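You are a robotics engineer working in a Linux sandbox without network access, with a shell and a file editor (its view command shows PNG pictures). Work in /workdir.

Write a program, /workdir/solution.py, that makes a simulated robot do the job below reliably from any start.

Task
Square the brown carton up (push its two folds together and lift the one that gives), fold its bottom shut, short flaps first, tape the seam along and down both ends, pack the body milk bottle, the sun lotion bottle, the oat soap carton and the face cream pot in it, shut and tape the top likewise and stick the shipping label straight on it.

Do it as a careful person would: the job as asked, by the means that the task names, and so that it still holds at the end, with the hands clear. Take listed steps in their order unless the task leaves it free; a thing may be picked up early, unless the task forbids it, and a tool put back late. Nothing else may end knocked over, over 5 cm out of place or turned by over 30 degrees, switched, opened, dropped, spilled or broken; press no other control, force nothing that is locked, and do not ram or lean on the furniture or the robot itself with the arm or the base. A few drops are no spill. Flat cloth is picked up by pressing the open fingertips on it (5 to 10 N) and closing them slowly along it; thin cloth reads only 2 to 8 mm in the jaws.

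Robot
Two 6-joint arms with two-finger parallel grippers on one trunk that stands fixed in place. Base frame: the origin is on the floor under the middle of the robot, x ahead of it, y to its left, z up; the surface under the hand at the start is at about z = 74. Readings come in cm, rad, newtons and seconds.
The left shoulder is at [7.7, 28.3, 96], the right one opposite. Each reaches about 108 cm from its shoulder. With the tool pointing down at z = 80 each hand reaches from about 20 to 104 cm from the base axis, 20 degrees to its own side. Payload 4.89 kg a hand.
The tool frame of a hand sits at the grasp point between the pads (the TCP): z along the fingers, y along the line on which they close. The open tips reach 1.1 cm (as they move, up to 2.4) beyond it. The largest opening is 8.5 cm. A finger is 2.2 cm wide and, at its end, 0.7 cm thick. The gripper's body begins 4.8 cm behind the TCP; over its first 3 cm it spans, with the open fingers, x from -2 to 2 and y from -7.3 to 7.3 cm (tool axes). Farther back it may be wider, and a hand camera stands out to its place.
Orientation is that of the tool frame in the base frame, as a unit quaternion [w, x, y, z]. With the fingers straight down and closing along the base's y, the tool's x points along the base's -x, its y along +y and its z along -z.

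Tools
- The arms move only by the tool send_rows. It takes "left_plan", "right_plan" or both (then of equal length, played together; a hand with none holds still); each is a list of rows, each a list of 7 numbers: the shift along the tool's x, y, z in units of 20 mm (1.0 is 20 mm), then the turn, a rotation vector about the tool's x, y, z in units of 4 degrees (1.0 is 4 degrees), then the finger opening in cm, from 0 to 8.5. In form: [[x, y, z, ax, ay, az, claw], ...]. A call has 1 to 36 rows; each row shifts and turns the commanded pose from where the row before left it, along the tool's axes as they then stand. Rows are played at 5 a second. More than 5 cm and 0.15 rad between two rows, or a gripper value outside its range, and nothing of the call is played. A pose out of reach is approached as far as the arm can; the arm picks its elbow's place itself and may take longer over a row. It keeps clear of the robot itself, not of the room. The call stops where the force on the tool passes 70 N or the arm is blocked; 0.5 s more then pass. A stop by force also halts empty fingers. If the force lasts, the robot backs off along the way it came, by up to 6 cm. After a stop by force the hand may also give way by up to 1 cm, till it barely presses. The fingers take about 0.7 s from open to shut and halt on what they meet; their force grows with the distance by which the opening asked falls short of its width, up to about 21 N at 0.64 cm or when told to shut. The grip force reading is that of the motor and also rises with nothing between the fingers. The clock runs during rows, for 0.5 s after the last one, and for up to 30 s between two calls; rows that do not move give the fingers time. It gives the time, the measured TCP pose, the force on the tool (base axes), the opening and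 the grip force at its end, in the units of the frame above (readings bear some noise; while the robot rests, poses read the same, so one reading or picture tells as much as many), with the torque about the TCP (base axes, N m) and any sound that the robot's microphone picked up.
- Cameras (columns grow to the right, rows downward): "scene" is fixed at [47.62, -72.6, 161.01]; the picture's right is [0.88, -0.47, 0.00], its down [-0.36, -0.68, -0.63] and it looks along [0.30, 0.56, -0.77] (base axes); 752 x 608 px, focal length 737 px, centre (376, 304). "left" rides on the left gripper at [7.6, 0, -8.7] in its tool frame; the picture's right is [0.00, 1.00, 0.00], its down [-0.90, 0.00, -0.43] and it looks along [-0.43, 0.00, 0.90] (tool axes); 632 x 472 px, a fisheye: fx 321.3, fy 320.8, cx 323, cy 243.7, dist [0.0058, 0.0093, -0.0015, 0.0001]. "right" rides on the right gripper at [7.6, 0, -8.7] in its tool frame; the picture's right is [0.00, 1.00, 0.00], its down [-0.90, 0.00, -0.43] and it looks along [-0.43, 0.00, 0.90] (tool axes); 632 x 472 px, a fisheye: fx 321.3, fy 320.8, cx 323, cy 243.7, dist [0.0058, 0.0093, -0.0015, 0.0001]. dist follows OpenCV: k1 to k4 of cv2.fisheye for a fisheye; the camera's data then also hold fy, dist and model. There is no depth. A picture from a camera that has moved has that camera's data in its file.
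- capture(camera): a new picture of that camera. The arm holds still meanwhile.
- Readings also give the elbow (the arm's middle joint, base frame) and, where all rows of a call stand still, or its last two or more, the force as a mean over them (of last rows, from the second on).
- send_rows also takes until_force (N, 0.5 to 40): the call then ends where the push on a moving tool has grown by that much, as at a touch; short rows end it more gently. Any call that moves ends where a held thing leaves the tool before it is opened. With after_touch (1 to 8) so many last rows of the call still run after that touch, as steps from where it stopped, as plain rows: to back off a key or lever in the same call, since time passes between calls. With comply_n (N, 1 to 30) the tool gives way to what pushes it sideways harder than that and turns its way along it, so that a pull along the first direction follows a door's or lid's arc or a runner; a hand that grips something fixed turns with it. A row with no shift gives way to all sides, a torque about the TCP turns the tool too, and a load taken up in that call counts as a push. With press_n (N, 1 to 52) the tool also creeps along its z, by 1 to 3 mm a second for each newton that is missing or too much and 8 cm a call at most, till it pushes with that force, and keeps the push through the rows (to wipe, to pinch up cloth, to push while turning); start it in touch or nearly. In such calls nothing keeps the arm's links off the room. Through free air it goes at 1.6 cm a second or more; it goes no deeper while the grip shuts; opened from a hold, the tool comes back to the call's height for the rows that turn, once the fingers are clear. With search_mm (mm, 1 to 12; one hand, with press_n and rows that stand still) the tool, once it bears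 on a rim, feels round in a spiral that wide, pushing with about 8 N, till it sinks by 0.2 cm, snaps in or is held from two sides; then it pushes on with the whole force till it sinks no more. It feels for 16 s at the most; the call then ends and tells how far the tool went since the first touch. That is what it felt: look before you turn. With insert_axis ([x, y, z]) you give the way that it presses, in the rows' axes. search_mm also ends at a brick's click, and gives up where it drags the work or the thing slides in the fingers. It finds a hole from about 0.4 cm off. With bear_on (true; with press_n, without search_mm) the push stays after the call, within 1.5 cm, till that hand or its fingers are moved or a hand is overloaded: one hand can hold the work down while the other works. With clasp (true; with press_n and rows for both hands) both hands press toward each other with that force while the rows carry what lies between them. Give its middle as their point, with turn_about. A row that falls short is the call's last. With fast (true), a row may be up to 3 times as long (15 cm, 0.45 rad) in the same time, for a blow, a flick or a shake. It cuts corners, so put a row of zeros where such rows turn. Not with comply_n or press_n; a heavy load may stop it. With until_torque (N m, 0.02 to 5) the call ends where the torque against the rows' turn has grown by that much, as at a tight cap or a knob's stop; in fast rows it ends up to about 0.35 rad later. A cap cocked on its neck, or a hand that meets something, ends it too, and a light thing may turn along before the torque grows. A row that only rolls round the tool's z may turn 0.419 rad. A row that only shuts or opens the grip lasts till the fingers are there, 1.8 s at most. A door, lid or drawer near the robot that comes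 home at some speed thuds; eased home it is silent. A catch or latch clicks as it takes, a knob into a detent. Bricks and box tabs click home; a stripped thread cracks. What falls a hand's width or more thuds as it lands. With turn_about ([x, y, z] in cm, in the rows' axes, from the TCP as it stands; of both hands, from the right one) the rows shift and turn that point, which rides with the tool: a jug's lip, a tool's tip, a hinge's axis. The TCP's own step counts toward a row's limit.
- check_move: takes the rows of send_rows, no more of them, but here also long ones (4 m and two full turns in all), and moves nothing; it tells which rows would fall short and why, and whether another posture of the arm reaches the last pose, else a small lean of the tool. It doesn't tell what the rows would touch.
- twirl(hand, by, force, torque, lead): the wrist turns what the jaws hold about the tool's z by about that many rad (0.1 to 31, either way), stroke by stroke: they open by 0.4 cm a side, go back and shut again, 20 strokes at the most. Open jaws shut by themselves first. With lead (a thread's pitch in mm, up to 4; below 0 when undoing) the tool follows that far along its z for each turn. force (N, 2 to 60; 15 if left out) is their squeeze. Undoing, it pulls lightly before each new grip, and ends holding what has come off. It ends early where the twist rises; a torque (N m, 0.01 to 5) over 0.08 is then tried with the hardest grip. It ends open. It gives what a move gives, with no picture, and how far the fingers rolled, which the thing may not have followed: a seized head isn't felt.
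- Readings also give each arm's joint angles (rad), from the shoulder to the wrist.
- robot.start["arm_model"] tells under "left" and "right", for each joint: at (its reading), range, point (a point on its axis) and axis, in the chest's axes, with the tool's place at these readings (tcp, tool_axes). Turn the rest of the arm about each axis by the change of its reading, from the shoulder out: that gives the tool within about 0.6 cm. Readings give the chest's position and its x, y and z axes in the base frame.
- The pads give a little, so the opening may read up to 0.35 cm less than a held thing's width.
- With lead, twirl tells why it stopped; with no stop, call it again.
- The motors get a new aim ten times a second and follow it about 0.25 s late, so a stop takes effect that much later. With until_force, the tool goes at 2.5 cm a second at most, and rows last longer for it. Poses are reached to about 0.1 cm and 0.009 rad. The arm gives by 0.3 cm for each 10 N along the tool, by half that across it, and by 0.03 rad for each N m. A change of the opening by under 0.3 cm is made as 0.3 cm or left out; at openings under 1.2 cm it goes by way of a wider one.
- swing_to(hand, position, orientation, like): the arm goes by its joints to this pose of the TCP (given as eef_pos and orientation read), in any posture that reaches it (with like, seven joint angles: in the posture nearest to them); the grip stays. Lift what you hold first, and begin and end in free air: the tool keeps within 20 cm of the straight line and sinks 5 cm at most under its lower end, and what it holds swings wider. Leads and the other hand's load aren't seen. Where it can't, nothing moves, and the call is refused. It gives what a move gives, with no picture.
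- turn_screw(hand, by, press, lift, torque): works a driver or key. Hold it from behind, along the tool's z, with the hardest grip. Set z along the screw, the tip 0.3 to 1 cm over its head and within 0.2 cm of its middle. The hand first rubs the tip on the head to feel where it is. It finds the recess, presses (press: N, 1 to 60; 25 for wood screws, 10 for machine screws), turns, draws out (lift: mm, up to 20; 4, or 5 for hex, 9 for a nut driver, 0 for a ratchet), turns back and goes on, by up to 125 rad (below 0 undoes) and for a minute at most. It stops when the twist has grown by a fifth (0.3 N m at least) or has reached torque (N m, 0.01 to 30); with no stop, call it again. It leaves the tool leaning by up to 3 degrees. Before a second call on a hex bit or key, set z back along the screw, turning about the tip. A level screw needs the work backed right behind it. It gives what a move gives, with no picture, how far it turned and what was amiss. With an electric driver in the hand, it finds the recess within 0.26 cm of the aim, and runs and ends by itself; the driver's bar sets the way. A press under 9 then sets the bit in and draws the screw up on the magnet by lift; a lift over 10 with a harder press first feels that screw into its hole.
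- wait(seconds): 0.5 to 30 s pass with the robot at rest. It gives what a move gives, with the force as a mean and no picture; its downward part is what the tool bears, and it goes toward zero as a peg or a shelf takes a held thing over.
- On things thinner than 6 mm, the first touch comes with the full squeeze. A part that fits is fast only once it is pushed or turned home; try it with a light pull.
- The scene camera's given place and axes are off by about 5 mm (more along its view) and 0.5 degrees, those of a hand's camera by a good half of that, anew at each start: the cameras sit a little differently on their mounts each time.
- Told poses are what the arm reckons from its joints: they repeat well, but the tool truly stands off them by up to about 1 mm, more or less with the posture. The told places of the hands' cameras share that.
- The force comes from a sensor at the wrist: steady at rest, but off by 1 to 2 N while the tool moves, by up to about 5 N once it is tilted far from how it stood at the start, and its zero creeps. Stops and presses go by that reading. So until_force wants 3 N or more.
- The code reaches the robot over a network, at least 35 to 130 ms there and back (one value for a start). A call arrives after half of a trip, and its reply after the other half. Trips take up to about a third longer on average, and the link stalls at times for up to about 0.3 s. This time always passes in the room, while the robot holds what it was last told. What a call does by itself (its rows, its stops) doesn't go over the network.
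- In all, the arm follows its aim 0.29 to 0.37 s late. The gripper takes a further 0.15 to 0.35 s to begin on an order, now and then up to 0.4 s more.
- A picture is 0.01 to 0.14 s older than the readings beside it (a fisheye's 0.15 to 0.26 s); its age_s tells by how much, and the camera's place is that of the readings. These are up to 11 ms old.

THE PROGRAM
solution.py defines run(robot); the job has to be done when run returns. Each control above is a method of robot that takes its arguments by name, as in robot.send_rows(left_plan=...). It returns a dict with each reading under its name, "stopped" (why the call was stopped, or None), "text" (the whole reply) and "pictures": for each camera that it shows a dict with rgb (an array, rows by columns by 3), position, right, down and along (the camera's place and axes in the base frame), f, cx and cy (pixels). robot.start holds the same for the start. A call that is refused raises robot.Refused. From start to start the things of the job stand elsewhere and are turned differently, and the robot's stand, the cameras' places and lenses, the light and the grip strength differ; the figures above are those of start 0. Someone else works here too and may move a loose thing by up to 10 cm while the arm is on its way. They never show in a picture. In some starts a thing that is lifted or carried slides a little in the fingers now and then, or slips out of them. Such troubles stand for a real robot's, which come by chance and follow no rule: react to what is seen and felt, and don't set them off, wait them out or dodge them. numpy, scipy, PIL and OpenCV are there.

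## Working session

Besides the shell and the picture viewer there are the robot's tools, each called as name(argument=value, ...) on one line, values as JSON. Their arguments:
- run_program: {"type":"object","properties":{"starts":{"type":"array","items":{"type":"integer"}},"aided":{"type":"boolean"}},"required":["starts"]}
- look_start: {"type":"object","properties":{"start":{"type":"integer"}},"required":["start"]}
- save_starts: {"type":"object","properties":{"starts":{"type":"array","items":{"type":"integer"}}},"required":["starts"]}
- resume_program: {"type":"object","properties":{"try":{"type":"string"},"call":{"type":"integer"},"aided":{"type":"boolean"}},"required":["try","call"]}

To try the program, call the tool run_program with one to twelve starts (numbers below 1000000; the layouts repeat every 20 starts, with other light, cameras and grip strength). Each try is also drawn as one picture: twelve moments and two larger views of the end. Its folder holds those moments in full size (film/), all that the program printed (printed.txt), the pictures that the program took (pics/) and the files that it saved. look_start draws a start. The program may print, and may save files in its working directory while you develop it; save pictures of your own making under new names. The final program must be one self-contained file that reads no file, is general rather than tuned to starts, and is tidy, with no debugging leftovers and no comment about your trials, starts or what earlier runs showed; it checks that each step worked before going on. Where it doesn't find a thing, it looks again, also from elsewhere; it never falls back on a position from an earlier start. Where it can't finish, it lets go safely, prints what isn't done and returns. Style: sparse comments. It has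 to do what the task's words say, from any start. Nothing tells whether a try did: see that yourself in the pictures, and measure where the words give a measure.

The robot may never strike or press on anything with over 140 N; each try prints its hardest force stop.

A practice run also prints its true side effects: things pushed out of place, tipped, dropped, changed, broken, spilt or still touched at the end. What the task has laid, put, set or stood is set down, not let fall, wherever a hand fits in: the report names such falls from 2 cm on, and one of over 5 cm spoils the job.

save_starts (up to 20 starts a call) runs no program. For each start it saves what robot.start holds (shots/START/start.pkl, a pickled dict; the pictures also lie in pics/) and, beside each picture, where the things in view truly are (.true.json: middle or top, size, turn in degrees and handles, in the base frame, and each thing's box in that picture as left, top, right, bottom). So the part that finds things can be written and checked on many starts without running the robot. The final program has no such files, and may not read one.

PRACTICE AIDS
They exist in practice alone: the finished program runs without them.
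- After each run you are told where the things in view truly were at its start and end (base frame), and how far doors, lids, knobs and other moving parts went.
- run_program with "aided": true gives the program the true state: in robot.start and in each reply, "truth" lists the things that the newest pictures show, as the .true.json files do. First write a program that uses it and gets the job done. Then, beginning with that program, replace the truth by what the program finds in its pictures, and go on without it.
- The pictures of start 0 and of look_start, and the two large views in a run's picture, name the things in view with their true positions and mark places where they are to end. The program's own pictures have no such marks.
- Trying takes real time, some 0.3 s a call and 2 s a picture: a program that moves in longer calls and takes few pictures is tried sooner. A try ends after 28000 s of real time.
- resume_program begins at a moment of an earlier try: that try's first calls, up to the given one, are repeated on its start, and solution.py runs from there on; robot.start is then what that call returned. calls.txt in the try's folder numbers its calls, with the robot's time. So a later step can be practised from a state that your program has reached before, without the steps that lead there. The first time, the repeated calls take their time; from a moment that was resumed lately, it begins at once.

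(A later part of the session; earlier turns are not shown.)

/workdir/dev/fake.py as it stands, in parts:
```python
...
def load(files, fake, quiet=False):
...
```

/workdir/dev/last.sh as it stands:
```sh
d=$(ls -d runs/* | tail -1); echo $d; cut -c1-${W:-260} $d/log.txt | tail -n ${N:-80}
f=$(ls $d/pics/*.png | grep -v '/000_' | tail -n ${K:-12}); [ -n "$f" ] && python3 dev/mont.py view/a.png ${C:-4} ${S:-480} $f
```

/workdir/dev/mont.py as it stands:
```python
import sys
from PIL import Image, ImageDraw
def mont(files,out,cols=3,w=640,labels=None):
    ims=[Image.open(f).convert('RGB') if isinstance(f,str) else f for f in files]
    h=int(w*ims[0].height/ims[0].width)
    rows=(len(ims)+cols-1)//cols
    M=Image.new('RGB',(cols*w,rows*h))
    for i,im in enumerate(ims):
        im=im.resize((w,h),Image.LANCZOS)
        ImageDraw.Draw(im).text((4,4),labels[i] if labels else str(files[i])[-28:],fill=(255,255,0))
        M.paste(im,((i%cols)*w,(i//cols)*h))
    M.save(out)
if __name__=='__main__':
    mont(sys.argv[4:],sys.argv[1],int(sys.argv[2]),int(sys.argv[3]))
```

resume_program(try="017_start8", call=67, aided=true)

```text
start 8: the program ran to its end; ended at 209 s after 13 calls; force stops 0; side effects: carton back bottom is still touched; carton front bottom is still touched; tape gun is still touched; picture: runs/018_start8/film.png
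truly, at the start (base frame, cm): brown carton middle [54.8, 6.2, 74.2], turned -90.0 degrees; body milk bottle middle [70.2, 44.4, 75.7], turned -35.0 degrees; brown carton inside top [50.3, 6.2, 81.8], turned -90.0 degrees; sun lotion bottle middle [77.1, 39.6, 75.7], turned -35.0 degrees; oat soap carton middle [62.2, 32.8, 75.9], turned -35.0 degrees; face cream pot middle [69.1, 28.0, 76.4], turned -35.0 degrees; shipping label middle [56.3, -44.0, 81.5], turned -90.0 degrees; brown carton back wall middle [54.8, -8.8, 75.1], turned to 178.0 degrees (shut 90.0, open 0.0); brown carton right wall middle [54.8, -12.3, 74.4], turned to 2.0 degrees (shut 90.0, open 0.0); brown carton back top flap middle [63.7, -8.8, 75.1], turned to 0.0 degrees (shut 90.0, open 0.0); brown carton back bottom flap middle [45.9, -8.8, 75.1], turned to 0.0 degrees (shut 90.0, open 0.0); brown carton right top flap middle [63.3, -12.3, 74.4], turned to -0.0 degrees (shut 90.0, open 0.0); brown carton right bottom flap middle [46.3, -12.3, 74.4], turned to -0.0 degrees (shut 90.0, open 0.0); yellow kit tray middle [69.9, 36.6, 74.9], turned -35.0 degrees; red tape gun middle [56.8, -29.5, 76.9], turned 0.0 degrees; brown carton front top flap middle [63.7, 6.2, 74.2], turned to 0.0 degrees (shut 90.0, open 0.0)
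truly, at the end (base frame, cm): brown carton middle [55.7, -6.8, 86.6], turned -22.0 degrees; body milk bottle middle [70.2, 44.4, 75.7], turned -35.0 degrees; brown carton inside top [58.5, 0.3, 91.1], turned -22.0 degrees; sun lotion bottle middle [77.1, 39.6, 75.7], turned -35.0 degrees; oat soap carton middle [62.2, 32.8, 75.9], turned -35.0 degrees; face cream pot middle [69.1, 28.0, 76.4], turned -35.0 degrees; shipping label middle [56.3, -44.0, 81.5], turned -90.0 degrees; brown carton left bottom flap middle [51.6, 3.2, 90.8], turned to 97.4 degrees (shut 90.0, open 0.0); brown carton left wall middle [48.0, 4.5, 86.6], turned to 91.0 degrees (shut 90.0, open 0.0); brown carton front bottom flap middle [57.1, -3.3, 91.7], turned to 90.6 degrees (shut 90.0, open 0.0); red tape gun middle [64.1, -1.8, 106.5], turned -159.0 degrees; brown carton back bottom flap middle [59.7, 4.0, 91.7], turned to 90.6 degrees (shut 90.0, open 0.0); brown carton back wall middle [61.1, 7.6, 86.6], turned to 89.0 degrees (shut 90.0, open 0.0); brown carton right bottom flap middle [65.2, -2.4, 91.0], turned to 95.0 degrees (shut 90.0, open 0.0); brown carton left top flap middle [48.0, 4.5, 78.1], turned to -0.0 degrees (shut 90.0, open 0.0); brown carton front top flap middle [55.7, -6.8, 77.8], turned to 1.0 degrees (shut 90.0, open 0.0)
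truly, parts that move: brown carton back wall turns from 90 (shut) to 0 (open) degrees: 178 at the start, 89 to 178 on the way, 89 at the end; brown carton right wall turns from 90 (shut) to 0 (open) degrees: 2 at the start, 2 to 88.8 on the way, 88.5 at the end; brown carton back top flap turns from 90 (shut) to 0 (open) degrees: 0 at the start, 0 to 1.9 on the way, 1.3 at the end; brown carton back bottom flap turns from 90 (shut) to 0 (open) degrees: 0 at the start, 0 to 90.7 on the way, 90.6 at the end; brown carton right top flap turns from 90 (shut) to 0 (open) degrees: -0 at the start, -0 to -0 on the way, -0 at the end; brown carton right bottom flap turns from 90 (shut) to 0 (open) degrees: -0 at the start, -0 to 95 on the way, 95 at the end; brown carton front top flap turns from 90 (shut) to 0 (open) degrees: 0 at the start, -0.7 to 1 on the way, 1 at the end; brown carton left bottom flap turns from 90 (shut) to 0 (open) degrees: 93.8 at the start, 93.6 to 97.5 on the way, 97.4 at the end
```

```bash
cd /workdir; W=320 C=4 bash dev/last.sh;  tail -n 1 $(ls -d runs/* | tail -1)/calls.txt
```

```text
runs/018_start8
5.794561190246488 [-20.62   3.46  -0.16]
192 near Fd 0.2 Fz -0.2: l(51.0 2.9 93.7) F(1.8 0.2 12.3) g7.2 W88 Fb90 Bb90 Lb94 Rb91 C(56.5 -6.7 86.7)-20/90 
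194 wall Fd -0.1 Fz -0.2: l(51.0 2.9 93.7) F(1.8 0.3 12.4) g7.2 W88 Fb90 Bb90 Lb94 Rb91 C(56.5 -6.7 86.7)-20/90 
195 press Fd -4.3 Fz 0.1: l(51.0 2.9 93.7) F(0.1 0.9 12.5) g7.2 W88 Fb90 Bb90 Lb94 Rb91 C(56.4 -6.7 86.7)-20/90 
197 up Fd -3.3 Fz -0.5: l(51.0 2.9 93.7) F(-1.0 1.5 12.7) g7.2 W88 Fb90 Bb90 Lb94 Rb91 C(56.4 -6.7 86.7)-20/90 
198 up Fd -3.0 Fz -0.5: l(50.9 2.9 93.7) F(-1.3 1.4 12.8) g7.2 W88 Fb90 Bb90 Lb94 Rb91 C(56.4 -6.7 86.7)-20/90 
201 corner Fd -7.7 Fz 3.4: l(51.0 2.9 93.7) F(-0.4 1.5 12.0) g7.2 W88 Fb90 Bb90 Lb94 Rb91 C(56.4 -6.7 86.7)-20/90 ['heard:rip']
204 top Fd -14.0 Fz 16.1: l(50.8 2.9 93.6) F(-4.1 1.3 11.3) g7.2 W90 Fb90 Bb91 Lb94 Rb94 C(56.2 -6.7 86.6)-20/90 
207 top Fd -0.5 Fz 3.7: l(50.8 2.9 93.6) F(-3.4 1.8 12.0) g7.2 W91 Fb91 Bb91 Lb98 Rb95 C(55.7 -6.8 86.6)-22/90 ['heard:rip, snap, rip']
['C', 'body milk bottle', 'C inside', 'sun lotion bottle', 'oat soap carton', 'face cream pot', 'shipping label', 'C left bottom flap', 'C left wall', 'C front bottom flap', 'red tape gun', 'C back bottom flap', 'C back wall', 'C right bottom flap', 'C left top flap', 'C front top flap']
80 208.4 s wait
```

View /workdir/view/a.png

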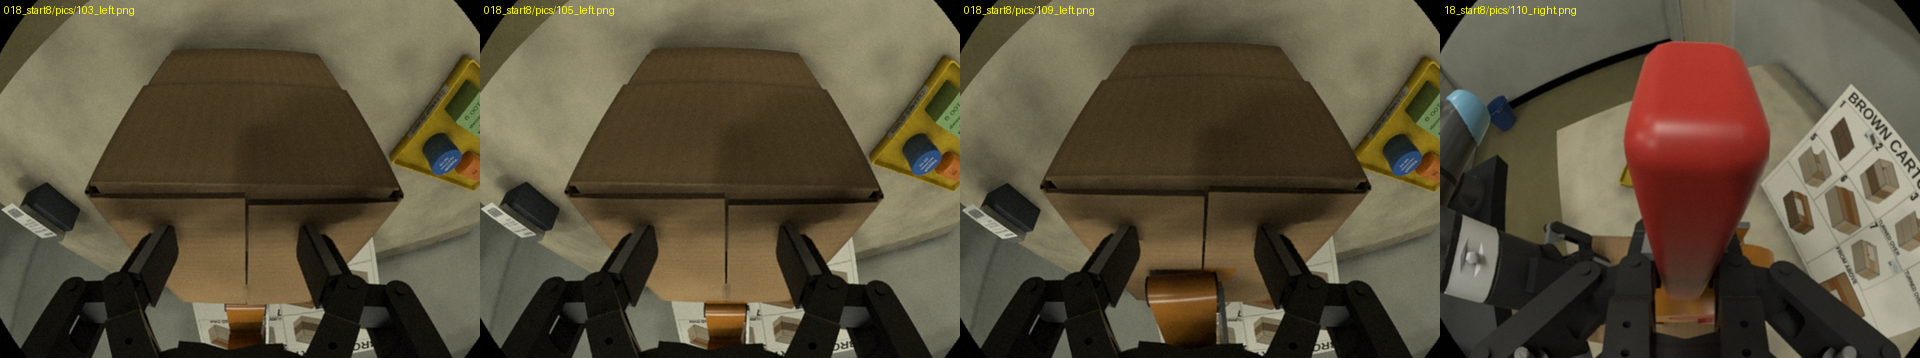

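```bash
cd /workdir; ls runs/018_start8 runs/018_start8/film | tr '\n' ' '; python3 - <<'E'
from PIL import Image
import glob
d='runs/018_start8/'
a=Image.open(d+'pics/109_left.png').crop((200,300,440,472)).resize((840,602),Image.BICUBIC)
f=Image.open(d+'film.png'); print(f.size)
o=Image.new('RGB',(840+1100,602)); o.paste(a,(0,0)); w,h=f.size; b=f.crop((0,int(h*0.55),w,h)); b=b.resize((1100,int(1100*b.size[1]/b.size[0]))); o.paste(b,(840,0)); o.save('view/b.png')
E
```

```text
runs/018_start8: calls.txt film film.png log.txt pics printed.txt solution.py  runs/018_start8/film: 00_132s.png 01_142s.png 02_142s.png 03_151s.png 04_163s.png 05_172s.png 06_172s.png 07_182s.png 08_194s.png 09_207s.png 10_207s.png 11_209s.png (1280, 1000)
```

View /workdir/view/b.png

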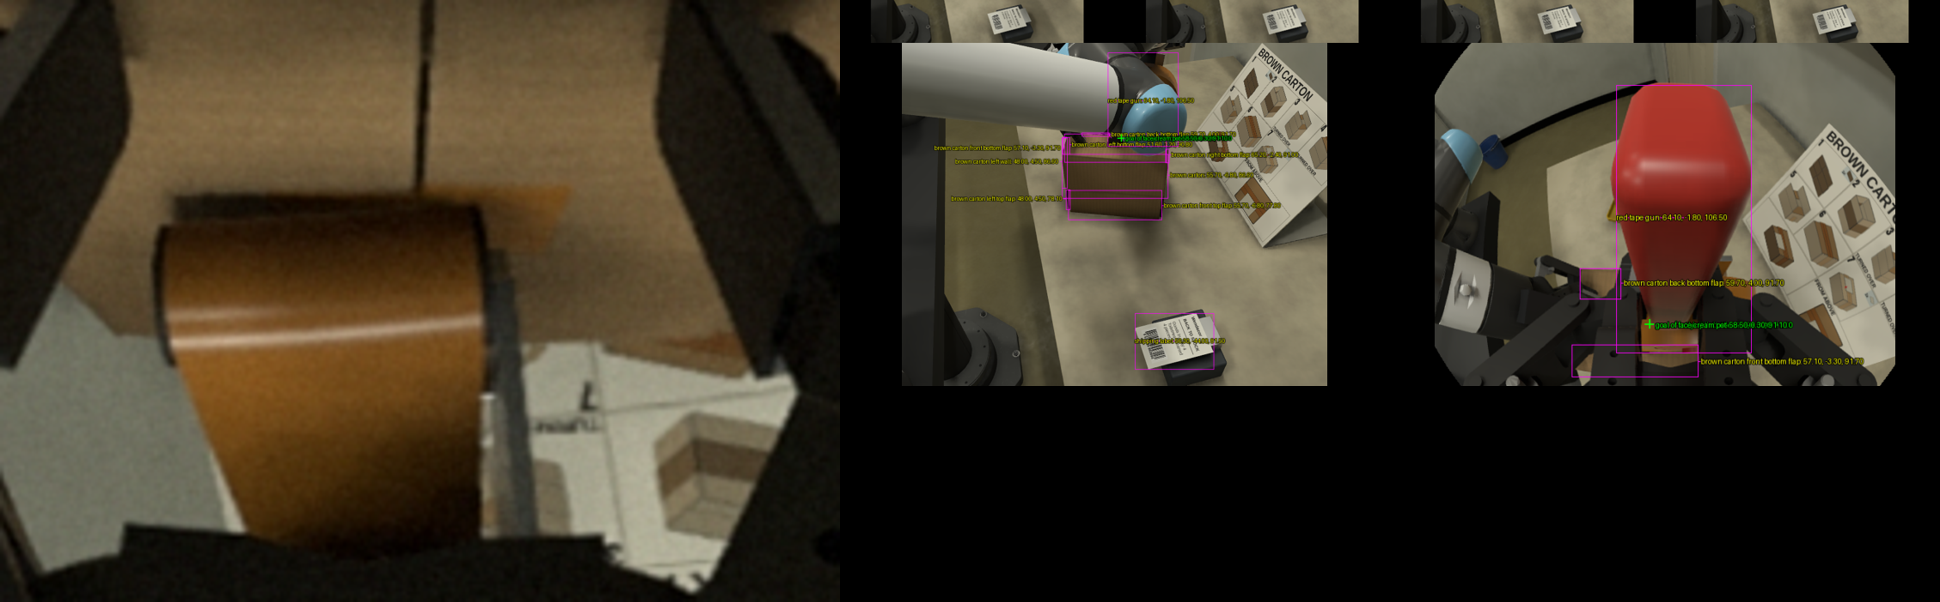

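```bash
cd /workdir; ls; ls dev; cat dev/base.py dev/dbg.py dev/common.py dev/geo.py
```

```text
dev
pics
runs
shots
solution.py
start0
view
base.py
cam.py
common.py
dbg.py
dry.py
fake.py
geo.py
k1.py
k2.py
kin.py
last.sh
lay.py
mont.py
t1.py
t10.py
t11.py
t12.py
t13.py
t2.py
t3.py
t4.py
t5.py
t6.py
t7.py
t8.py
t9.py
import math
import numpy as np
import cv2
from scipy.spatial.transform import Rotation as Rot

X, Y, Z = np.eye(3)
HANDS = ("left", "right")


def vec(*a):
    return np.array(a, float)


def unit(v):
    v = np.asarray(v, float)
    return v / np.linalg.norm(v)


def turn(axis, deg):
    return Rot.from_rotvec(unit(axis) * math.radians(deg)).as_matrix()


def frame(z, y=None, x=None):
    """Tool axes with the fingers along z and the closing line (or x) as near as given."""
    z = unit(z)
    if y is None:
        y = np.cross(z, x)
    y = unit(y - z * np.dot(y, z))
    return np.column_stack([np.cross(y, z), y, z])


def down(deg=0.0):
    return turn(Z, deg) @ frame(-Z, Y)


def quat(R):
    x, y, z, w = Rot.from_matrix(R).as_quat()
    return [float(w), float(x), float(y), float(z)]


def rotvec(R):
    return Rot.from_matrix(R).as_rotvec()


class Arms:
    """Both arms, with the commanded poses kept track of."""

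    def __init__(self, robot):
        self.robot = robot
        self.take(robot.start)
        self.gap = {h: min(8.5, self.state[h + "_finger_gap"]) for h in HANDS}
        self.gap = {h: 0.0 if self.state[h + "_grip_force"] > 15 else g for h, g in self.gap.items()}
        self.aim = {h: (self.pos(h), self.rot(h)) for h in HANDS}

    def take(self, reply):
        self.last = reply
        if "left_eef_pos" in reply:
            self.state = reply
        return reply

    def pos(self, h):
        return np.array(self.state[h + "_eef_pos"], float)

    def rot(self, h):
        w, x, y, z = self.state[h + "_orientation"]
        return Rot.from_quat([x, y, z, w]).as_matrix()

    def force(self, h):
        return np.array(self.state.get(h + "_mean force", self.state[h + "_contact_force"]), float)

    def sync(self, h):
        self.aim[h] = (self.pos(h) - self.force(h) / 25.0 * (np.linalg.norm(self.force(h)) > 6), self.rot(h))

    def play(self, paths, step=3.0, dturn=0.12, **kw):
        """paths: per hand a list of (position, axes, opening), all lists of one length; None keeps a value."""
        cur = {h: (*self.aim[h], self.gap[h]) for h in paths}
        rows, poses = {h: [] for h in paths}, {h: [] for h in paths}
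        for k in range(len(next(iter(paths.values())))):
            goal = {h: [c if w is None else w for c, w in zip(cur[h], (*paths[h][k], None, None))] for h in paths}
            n = 1
            for h in paths:
                far = np.linalg.norm(goal[h][0] - cur[h][0]) / step
                n = max(n, math.ceil(max(far, np.linalg.norm(rotvec(cur[h][1].T @ goal[h][1])) / dturn) - 1e-3))
            for h in paths:
                p, R, _ = cur[h]
                d, w = (goal[h][0] - p) / n, rotvec(R.T @ goal[h][1]) / n
                for _ in range(n):
                    rows[h].append([float(v) for v in (*(R.T @ d / 2.0), *(np.degrees(w) / 4.0), goal[h][2])])
                    p, R = p + d, R @ Rot.from_rotvec(w).as_matrix()
                    poses[h].append((p, R))
                cur[h] = (p, R, goal[h][2])
        total = len(next(iter(rows.values())))
        size = math.ceil(total / math.ceil(total / 36))
        for i in range(0, total, size):
            r = self.take(self.robot.send_rows(**{h + "_plan": rows[h][i:i + size] for h in paths}, **kw))
            cut = r["stopped"] or any("out of reach" in key for key in r)
            for h in paths:
                self.aim[h], self.gap[h] = poses[h][i:i + size][-1], rows[h][i:i + size][-1][6]
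                if cut:
                    self.sync(h)
            if cut:
                break
        return r

    def go(self, h, p=None, R=None, g=None, **kw):
        return self.play({h: [(p, R, g)]}, **kw)

    def by(self, h, d, **kw):
        return self.go(h, self.aim[h][0] + d, **kw)

    def wait(self, seconds=0.5):
        return self.take(self.robot.wait(seconds=seconds))


def tip_len(gap):
    """How far the fingertips reach beyond the TCP."""
    return float(np.interp(gap, [0, 2, 4, 6, 7.5, 8.5], [2.45, 2.42, 2.22, 1.87, 1.47, 1.12]))


def at_tip(point, R, gap=0.0, x=0.0, y=0.0):
    """TCP position that puts a point of the fingertips' end face at the given place."""
    return np.asarray(point, float) - R @ vec(x, y, tip_len(gap))

np.set_printoptions(precision=2, suppress=True, linewidth=200)
CT = np.column_stack([[0, 1, 0], [-0.903, 0, -0.43], [-0.43, 0, 0.903]])
def eye_pose(eye, target, up):
    a = unit(np.array(target, float) - eye)
    r = unit(np.cross(a, up))
    d = np.cross(a, r)
    R = Rot.from_matrix(np.column_stack([r, d, a]) @ CT.T).as_matrix()
    return np.array(eye, float) - R @ vec(7.6, 0, -8.7), R
def truth(r):
    return {t['name'].replace('brown carton', 'C'): t for t in r.get('truth', [])}
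_LOG = open('log.txt', 'w')
def log(*a):
    print(*a, file=_LOG, flush=True)
_AB = {'C left wall': 'W', 'C right wall': 'Wr', 'C front bottom flap': 'Fb', 'C back bottom flap': 'Bb', 'C left bottom flap': 'Lb', 'C right bottom flap': 'Rb',
       'C front top flap': 'Ft', 'C back top flap': 'Bt', 'C left top flap': 'Lt', 'C right top flap': 'Rt'}
def f1(v):
    return '(' + ' '.join('%.1f' % x for x in v) + ')'
def show(A, tag='', hands=HANDS, tq=False):
    s = A.state
    T = truth(A.last)
    if 'C left wall' in T: T.pop('C right wall', None)
    ang = ' '.join('%s%.0f' % (a, T[n]['now']) for n, a in _AB.items() if n in T and (abs(T[n]['now']) > 1.5))
    txt = ' '.join('%s%s F%s%s g%.1f' % (h[0], f1(A.pos(h)), f1(A.force(h)), (' T' + str(s[h + '_ft_torque'])) if tq else '', s[h + '_finger_gap']) for h in hands)
    extra = [(str(v)[:70] if k == 'stopped' else k[:40] + ':' + str(v)[:110]) for k, v in A.last.items() if not k.startswith(('left_', 'right_', 'chest', 'left joints', 'right joints', 'stopped in', 'stops so')) and k not in ('text', 'clock', 'truth', 'pictures', 'taken') and v]
    log('%.0f %s: %s %s %s %s' % (s['clock'], tag, txt, ang, 'C%s%.0f/%.0f' % (f1(T['C']['centre']), T['C']['yaw'], T['C']['tilt']) if 'C' in T else '', extra or ''))
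TABLE = 74.0
def sind(a): return math.sin(math.radians(a))
def cosd(a): return math.cos(math.radians(a))

def both(A, poses, **kw):
    return A.play({'left': [p[0] for p in poses], 'right': [p[1] for p in poses]}, **kw)

def touch(point, normal, R, gap):
    reach = 1.1 * abs(normal @ R[:, 0]) + (gap / 2 + 0.7) * abs(normal @ R[:, 1])
    return at_tip(point + normal * reach, R, gap), R, gap

def leaning(out, lean):
    return frame(-Z * cosd(lean) - out * sind(lean), x=out)

def gun_axes(d, tau):
    a = -d * sind(tau) - Z * cosd(tau)
    b = -d * cosd(tau) + Z * sind(tau)
    return np.column_stack([a, b, np.cross(a, b)])
```

```bash
cd /workdir; cat dev/t8.py; echo ------; cat dev/t10.py; echo ------; cat dev/t12.py; echo -----; cat dev/t13.py; echo ----; cat dev/last.sh
```

```text
def square(A, x0, yl):
    def pose(th, squeeze=0.0, press=0.0, up=0.0):
        y = yl - 11 * (1 - cosd(min(th, 90))) + 0.12 * max(0, th - 108)
        tl = float(np.clip((th - 50) * 0.75, 4, 44))
        R = turn(X, -tl) @ down(-90)
        hz = 0.12 + 2.2 * sind(tl)
        yy = y + (0.35 / sind(th) - (max(hz, 0.35 + 0.35 * cosd(th)) - 0.35) * cosd(th) / sind(th)) - squeeze
        L = (at_tip(vec(x0, yy, TABLE + hz + up), R, 5.0, x=-1.1), R, 5.0)
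        R = turn(X, float(np.interp(th, [20, 100], [22, 6]))) @ down(0)
        c = vec(x0, y - 22 - 15 * cosd(th) + squeeze, TABLE + 0.25 + 15 * sind(th) - press + up)
        return L, (at_tip(c, R, 5.0, y=-2.5), R, 5.0)
    both(A, [pose(2, -0.8, up=15), pose(2, -0.8)]); show(A, 'down')
    both(A, [pose(2, 1.2)], step=0.5); show(A, 'push')
    both(A, [pose(5, 1.2), pose(10, 1.1)], step=0.4); show(A, 'lift')
    both(A, [pose(15, .9), pose(20, .6), pose(35, .3)], step=0.7); show(A, 'lift')
    both(A, [pose(t, .2, .1) for t in range(40, 71, 10)], step=1.2); show(A, 'up')
    both(A, [pose(t, .1, .2) for t in range(80, 101, 10)], step=1.2); show(A, 'up'); log(truth(A.last).get('C back wall'))
    both(A, [pose(108, 0, .3)], step=0.6); show(A, 'press'); log(truth(A.last).get('C back wall'))
    robot = A.robot
    p, R, g = pose(108)[0]
    A.play({'left': [(p - 6 * R[:, 2] + 2 * Y, R, g), (p + 14 * Y + 14 * Z, R, g)]}); show(A, 'left away')
    for t in (120, 132, 142):
        A.play({'right': [pose(t - 6, 0, .2)[1], pose(t, 0, .1)[1]]}, step=1); show(A, 'bend', ['right'])
    robot.capture(camera='left')
    A.play({'right': [pose(t)[1] for t in (130, 120, 110)] + [pose(t, 0, -0.2)[1] for t in (100, 90, 80)] + [pose(80, -1, -3)[1]]}, step=1.2); A.wait(); show(A, 'back')
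    log(truth(A.last).get('C back wall'))

def hold(c, across, half, sweep, lean=30, g=5.0):
    out = []
    for s in (1, -1):
        R = turn(across, sweep) @ frame(-Z * cosd(lean) - s * across * sind(lean), x=s * across)
        out.append((at_tip(c + s * across * half, R, g, x=-1.1), R, g))
    return out

def run(robot):
    A = Arms(robot)
    square(A, 53.0, 17.2)
    robot.capture(camera='scene')
    T = truth(A.last); c = np.array(T['C']['centre']) + 7.7 * Z
    both(A, [[(A.aim[h][0] + 6 * Z, None, None) for h in HANDS], hold(c + 16 * Z, Y, 13.5, -45), hold(c, Y, 13.5, -45)]); show(A, 'beside')
    both(A, [hold(c, Y, 11.35 - 0.45, -45)], step=0.6); show(A, 'clasp', tq=True)
    e = vec(c[0] + 4, 0, TABLE + 12.65)
    both(A, [hold(c + 9 * Z, Y, 10.9, -45)] + [hold(c + 9 * Z + (e - c) * vec(1, 1, 0) * k / 6, Y, 10.9, -45 + 15 * k) for k in range(1, 7)], step=1.5); show(A, 'tip', tq=True)
    both(A, [hold(e + Z, Y, 10.9, 45), hold(e, Y, 10.9, 45)], step=0.8); show(A, 'set', tq=True)
    both(A, [hold(e, Y, 13.5, 45), hold(e + 6 * Z, Y, 18, 20), hold(e + 20 * Z, Y, 18, 0)]); show(A, 'free')
    robot.capture(camera='scene'); robot.capture(camera='left'); 
    for t in truth(A.last).values():
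        if 'carton' in t['name'] and 'oat' not in t['name']: log(t)
------
def touch(point, normal, R, gap):
    reach = 1.1 * abs(normal @ R[:, 0]) + (gap / 2 + 0.7) * abs(normal @ R[:, 1])
    return at_tip(point + normal * reach, R, gap), R, gap

def leaning(out, lean):
    return frame(-Z * cosd(lean) - out * sind(lean), x=out)

def run(robot):
    A = Arms(robot)
    c = vec(58.75, 0, TABLE); H = 17.7
    def grips(a, z, g):
        M = turn(Z, a)
        return [(c + M @ (s * 11.2 * Y) + z * Z, M @ down(0), g) for s in (1, -1)]
    both(A, [grips(0, 32, 4), grips(0, 23.5, 4), grips(0, 23.5, 0)]); show(A, 'grip')
    both(A, [grips(0, 24.5, 0)] + [grips(a, 24.5, 0) for a in range(10, 71, 10)] + [grips(70, 23.5, 0)], step=1.5); show(A, 'turned')
    both(A, [grips(70, 23.5, 4), grips(70, 23.5, 4), grips(70, 23.5, 4), grips(70, 31, 4)]); show(A, 'let go')
    d = vec(-cosd(20), sind(20), 0); n = np.cross(d, Z)
    def push(out, half, h, phi, r, lean, g, off=0.0):
        P = []
        for o in (out, -out):
            nor = o * cosd(phi) + Z * sind(phi)
            P.append(touch(c + o * half + h * Z + r * (Z * cosd(phi) - o * sind(phi)) + nor * (0.18 + off), nor, leaning(o, lean), g))
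        return P
    S = lambda phi, r=5.0, off=0.0: push(d, 11.18, H - 0.4, phi, r, 8, 0.0, off)
    both(A, [S(0, 11, 1.2), S(0, 5, 1.2), S(0)]); show(A, 'outside')
    both(A, [S(p) for p in range(15, 91, 15)], step=1.2); show(A, 'short 90')
    for p in (105, 120, 135, 142):
        both(A, [S(p, 4.6)], step=0.8); show(A, 'short %d' % p)
    both(A, [S(110, 4.6), S(85, 4.6), S(85, 4.6, 3)], step=1.2); show(A, 'short off')
    both(A, [S(85, 4.6, 11)]); show(A, 'short off')
    robot.capture(camera='left')
    L = lambda phi, r=5.0, off=0.0: push(n, 7.68, H, phi, r, 28, 5.0, off)
    both(A, [L(0, 11, 1.2), L(0, 5, 1.2), L(0)]); show(A, 'outside')
    for ps in ((10, 20), (35, 50), (65, 80), (90,), (94,)):
        both(A, [L(p) for p in ps], step=1.0); show(A, 'long %d' % ps[-1])
    both(A, [L(p) for p in (75, 60, 45, 30)] + [L(30, 5, 3)], step=1.2); A.wait(); show(A, 'long off')
    robot.capture(camera='left'); robot.capture(camera='scene')
    A.wait()
------
def run(robot):
    A = Arms(robot)
    c = vec(59.1, -0.1, TABLE); H = 17.7
    d = vec(-cosd(20), sind(20), 0); n = np.cross(d, Z)
    def push(out, half, h, phi, r, lean, g, off=0.0):
        P = []
        for o in (out, -out):
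            nor = o * cosd(phi) + Z * sind(phi)
            P.append(touch(c + o * half + h * Z + r * (Z * cosd(phi) - o * sind(phi)) + nor * (0.18 + off), nor, leaning(o, lean), g))
        return P
    S = lambda phi, r=5.0, off=0.0: push(d, 11.18, H - 0.4, phi, r, 8, 0.0, off)
    both(A, [S(85, 4.6, 11)]); show(A, 'short off')
    L = lambda phi, r=5.0, off=0.0: push(n, 7.68, H, phi, r, 28, 5.0, off)
    both(A, [L(0, 11, 1.2), L(0, 5, 1.2), L(0)]); show(A, 'outside')
    for ps in ((10, 20), (35, 50), (65, 80), (90,), (97,)):
        both(A, [L(p) for p in ps], step=1.0); show(A, 'long %d' % ps[-1])
    A.wait(8); show(A, 'held')
    both(A, [L(p) for p in (75, 60, 45, 30)] + [L(30, 5, 3)], step=1.2); A.wait(); show(A, 'long off')
    robot.capture(camera='left')
    Tg = turn(Y, -30) @ down(0); tp = vec(-20.3, 3.45, 0)
    p = vec(70.75, -34.7, 76.9) + tp
    R = leaning(d, 25)
    hold = lambda z, g, s=8.0: touch(c + d * s + (H + 0.18 + z) * Z, Z, R, g)
    both(A, [(hold(12, 8.5), (p + 25 * Z, Tg, 5)), (hold(5, 8.5), (p + 8 * Z, Tg, 5))]); show(A, 'above')
    A.play({'left': [hold(2, 8), hold(0, 7)]}, step=1); show(A, 'hold')
    A.play({'left': [hold(-0.7, 7)]}, step=1); show(A, 'hold')
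    A.play({'right': [(p, Tg, 5), (p, Tg, 0), (p, Tg, 0), (p, Tg, 0)]}); show(A, 'grip', ['right'], tq=True)
    A.by('right', 28 * Z, step=1.5); show(A, 'lift', ['right'], tq=True)
    G = gun_axes(d, -20); o = c - d * 18 + (H + 3) * Z
    A.go('right', o + G @ tp, G @ Tg); A.wait(); show(A, 'ready', tq=True); log(truth(A.last).get('red tape gun'))
    robot.capture(camera='left'); robot.capture(camera='right'); robot.capture(camera='scene')
    A.wait()
-----
def run(robot):
    A = Arms(robot)
    c = vec(59.3, 0.45, TABLE); H = 17.88
    d = vec(-cosd(20), sind(20), 0); n = np.cross(d, Z)
    g = truth(A.last)['red tape gun']; G = gun_axes(d, -20)
    v = G.T @ (np.array(g['centre']) - g['handles'][0]); sag = math.degrees(math.atan2(-v[2], v[0]))
    G = G @ turn(Y, sag); Tg = G.T @ A.rot('right'); tp = G.T @ (A.pos('right') - g['handles'][0]) + vec(-23.35, 3.45, 0); log(sag, tp)
    def gp(s, z, tau):
        G = gun_axes(d, tau); return (c + d * s + (H + z) * Z + G @ tp, G @ Tg, 0)
    def mv(tag, *pts, **kw):
        A.play({'right': [gp(*p) for p in pts]}, **kw); F = A.force('right') - F0
        show(A, tag + ' Fd %.1f Fz %.1f' % (F @ d, F[2]), ['left'])
    F0 = A.force('right')
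    mv('near', (-14.5, 0, -15), (-14.5, -5, -15))
    mv('wall', (-12.6, -5, -15), step=0.5)
    mv('press', (-11.8, -5, -15), step=0.3)
    mv('up', (-11.8, -2.5, -15), step=0.5)
    mv('up', (-11.8, 0, -15), step=0.5)
    robot.capture(camera='left')
    mv('corner', (-11.8, 0.5, -15), (-11.4, 0.9, -15), (-10.5, 0.9, -15), step=0.3)
    robot.capture(camera='left')
    mv('top', (-6, 0.9, -10), step=0.7)
    mv('top', (1, 0.9, -5), step=0.7)
    robot.capture(camera='left'); robot.capture(camera='right')
    A.wait(); log([t for t in truth(A.last) ])
----
d=$(ls -d runs/* | tail -1); echo $d; cut -c1-${W:-260} $d/log.txt | tail -n ${N:-80}
f=$(ls $d/pics/*.png | grep -v '/000_' | tail -n ${K:-12}); [ -n "$f" ] && python3 dev/mont.py view/a.png ${C:-4} ${S:-480} $f
```

```bash
cd /workdir; ls runs; ls runs/018_start8 runs/018_start8/pics runs/018_start8/film; cat runs/018_start8/log.txt | cut -c1-300; python3 -c "
import json
for t in json.load(open('shots/8/pics/000_scene.true.json')): print(t)
" 2>&1 | cut -c1-500 | head -40
```

```text
002_start8
003_start8
004_start8
005_start8
006_start8
007_start8
008_start8
009_start8
010_start8
011_start8
012_start8
013_start8
014_start8
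015_start8
016_start8
017_start8
018_start8
runs/018_start8:
calls.txt
film
film.png
log.txt
pics
printed.txt
solution.py

runs/018_start8/film:
00_132s.png
01_142s.png
02_142s.png
03_151s.png
04_163s.png
05_172s.png
06_172s.png
07_182s.png
08_194s.png
09_207s.png
10_207s.png
11_209s.png

runs/018_start8/pics:
103_left.json
103_left.png
105_left.json
105_left.png
109_left.json
109_left.png
110_right.json
110_right.png
5.794561190246488 [-20.62   3.46  -0.16]
192 near Fd 0.2 Fz -0.2: l(51.0 2.9 93.7) F(1.8 0.2 12.3) g7.2 W88 Fb90 Bb90 Lb94 Rb91 C(56.5 -6.7 86.7)-20/90 
194 wall Fd -0.1 Fz -0.2: l(51.0 2.9 93.7) F(1.8 0.3 12.4) g7.2 W88 Fb90 Bb90 Lb94 Rb91 C(56.5 -6.7 86.7)-20/90 
195 press Fd -4.3 Fz 0.1: l(51.0 2.9 93.7) F(0.1 0.9 12.5) g7.2 W88 Fb90 Bb90 Lb94 Rb91 C(56.4 -6.7 86.7)-20/90 
197 up Fd -3.3 Fz -0.5: l(51.0 2.9 93.7) F(-1.0 1.5 12.7) g7.2 W88 Fb90 Bb90 Lb94 Rb91 C(56.4 -6.7 86.7)-20/90 
198 up Fd -3.0 Fz -0.5: l(50.9 2.9 93.7) F(-1.3 1.4 12.8) g7.2 W88 Fb90 Bb90 Lb94 Rb91 C(56.4 -6.7 86.7)-20/90 
201 corner Fd -7.7 Fz 3.4: l(51.0 2.9 93.7) F(-0.4 1.5 12.0) g7.2 W88 Fb90 Bb90 Lb94 Rb91 C(56.4 -6.7 86.7)-20/90 ['heard:rip']
204 top Fd -14.0 Fz 16.1: l(50.8 2.9 93.6) F(-4.1 1.3 11.3) g7.2 W90 Fb90 Bb91 Lb94 Rb94 C(56.2 -6.7 86.6)-20/90 
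207 top Fd -0.5 Fz 3.7: l(50.8 2.9 93.6) F(-3.4 1.8 12.0) g7.2 W91 Fb91 Bb91 Lb98 Rb95 C(55.7 -6.8 86.6)-22/90 ['heard:rip, snap, rip']
['C', 'body milk bottle', 'C inside', 'sun lotion bottle', 'oat soap carton', 'face cream pot', 'shipping label', 'C left bottom flap', 'C left wall', 'C front bottom flap', 'red tape gun', 'C back bottom flap', 'C back wall', 'C right bottom flap', 'C left top flap', 'C front top flap']
time_s
things
```

View /workdir/start0/pics/000_scene.png

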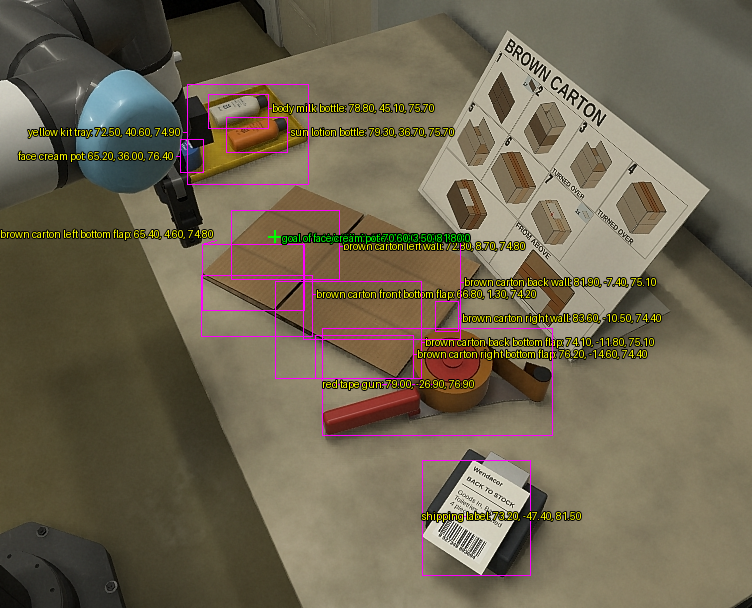

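```bash
cd /workdir; ls runs/*/pics | head -150 | tr '\n' ' '; python3 dev/mont.py view/a.png 2 632 runs/018_start8/pics/10*_left.png runs/018_start8/pics/110_right.png; ls view
```

```text
runs/002_start8/pics: 000_left.json 000_left.png 000_right.json 000_right.png 000_scene.json 000_scene.png 002_right.json 002_right.png 004_right.json 004_right.png 007_right.json 007_right.png 009_right.json 009_right.png 011_right.json 011_right.png 015_right.json 015_right.png 017_right.json 017_right.png 020_right.json 020_right.png 022_left.json 022_left.png  runs/003_start8/pics: 000_left.json 000_left.png 000_right.json 000_right.png 000_scene.json 000_scene.png 020_right.json 020_right.png 022_right.json 022_right.png 028_right.json 028_right.png 033_right.json 033_right.png 037_left.json 037_left.png 039_left.json 039_left.png 041_left.json 041_left.png 044_left.json 044_left.png 045_scene.json 045_scene.png  runs/004_start8/pics: 000_left.json 000_left.png 000_right.json 000_right.png 000_scene.json 000_scene.png 004_right.json 004_right.png 006_right.json 006_right.png 009_right.json 009_right.png 011_right.json 011_right.png 013_right.json 013_right.png 018_scene.json 018_scene.png 027_scene.json 027_scene.png 031_scene.json 031_scene.png 036_scene.json 036_scene.png 039_scene.json 039_scene.png  runs/005_start8/pics: 000_left.json 000_left.png 000_right.json 000_right.png 000_scene.json 000_scene.png 004_right.json 004_right.png 006_right.json 006_right.png 030_scene.json 030_scene.png  runs/006_start8/pics: 000_left.json 000_left.png 000_right.json 000_right.png 000_scene.json 000_scene.png 020_scene.json 020_scene.png 028_scene.json 028_scene.png 035_scene.json 035_scene.png  runs/007_start8/pics: 000_left.json 000_left.png 000_right.json 000_right.png 000_scene.json 000_scene.png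 012_scene.json 012_scene.png 018_scene.json 018_scene.png 022_scene.json 022_scene.png 034_scene.json 034_scene.png  runs/008_start8/pics: 000_left.json 000_left.png 000_right.json 000_right.png 000_scene.json 000_scene.png  runs/009_start8/pics: 000_left.json 000_left.png 000_right.json 000_right.png 000_scene.json 000_scene.png 008_left.json 008_left.png 009_scene.json 009_scene.png 011_left.json 011_left.png 015_left.json 015_left.png 019_left.json 019_left.png 021_left.json a.png
b.png
```

View /workdir/view/a.png

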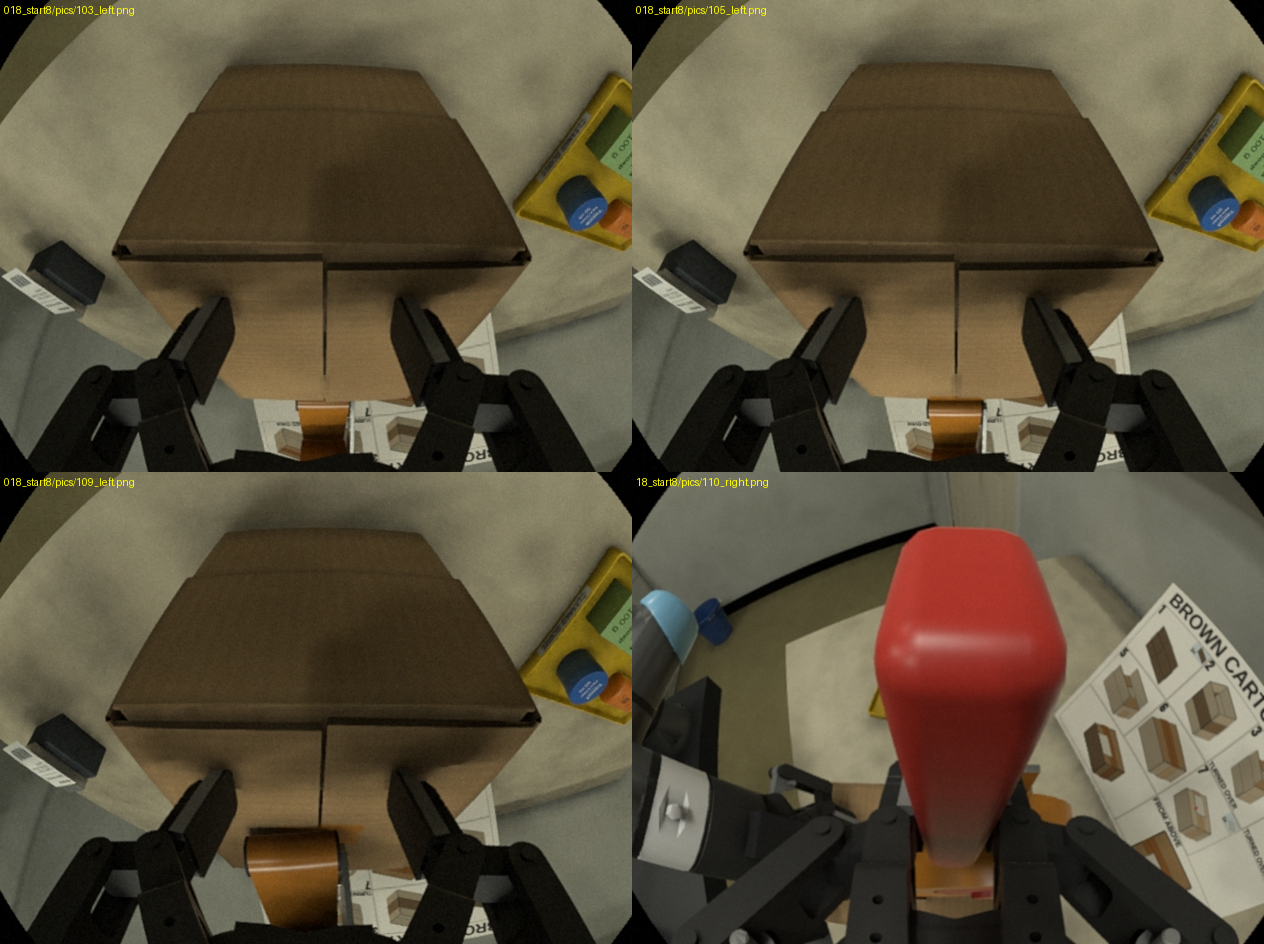

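```bash
cd /workdir; python3 dev/mont.py view/a.png 3 632 runs/002_start8/pics/0{02,04,07,09,11,15,17,20}_right.png runs/009_start8/pics/008_left.png
```

```text
(no output)
```

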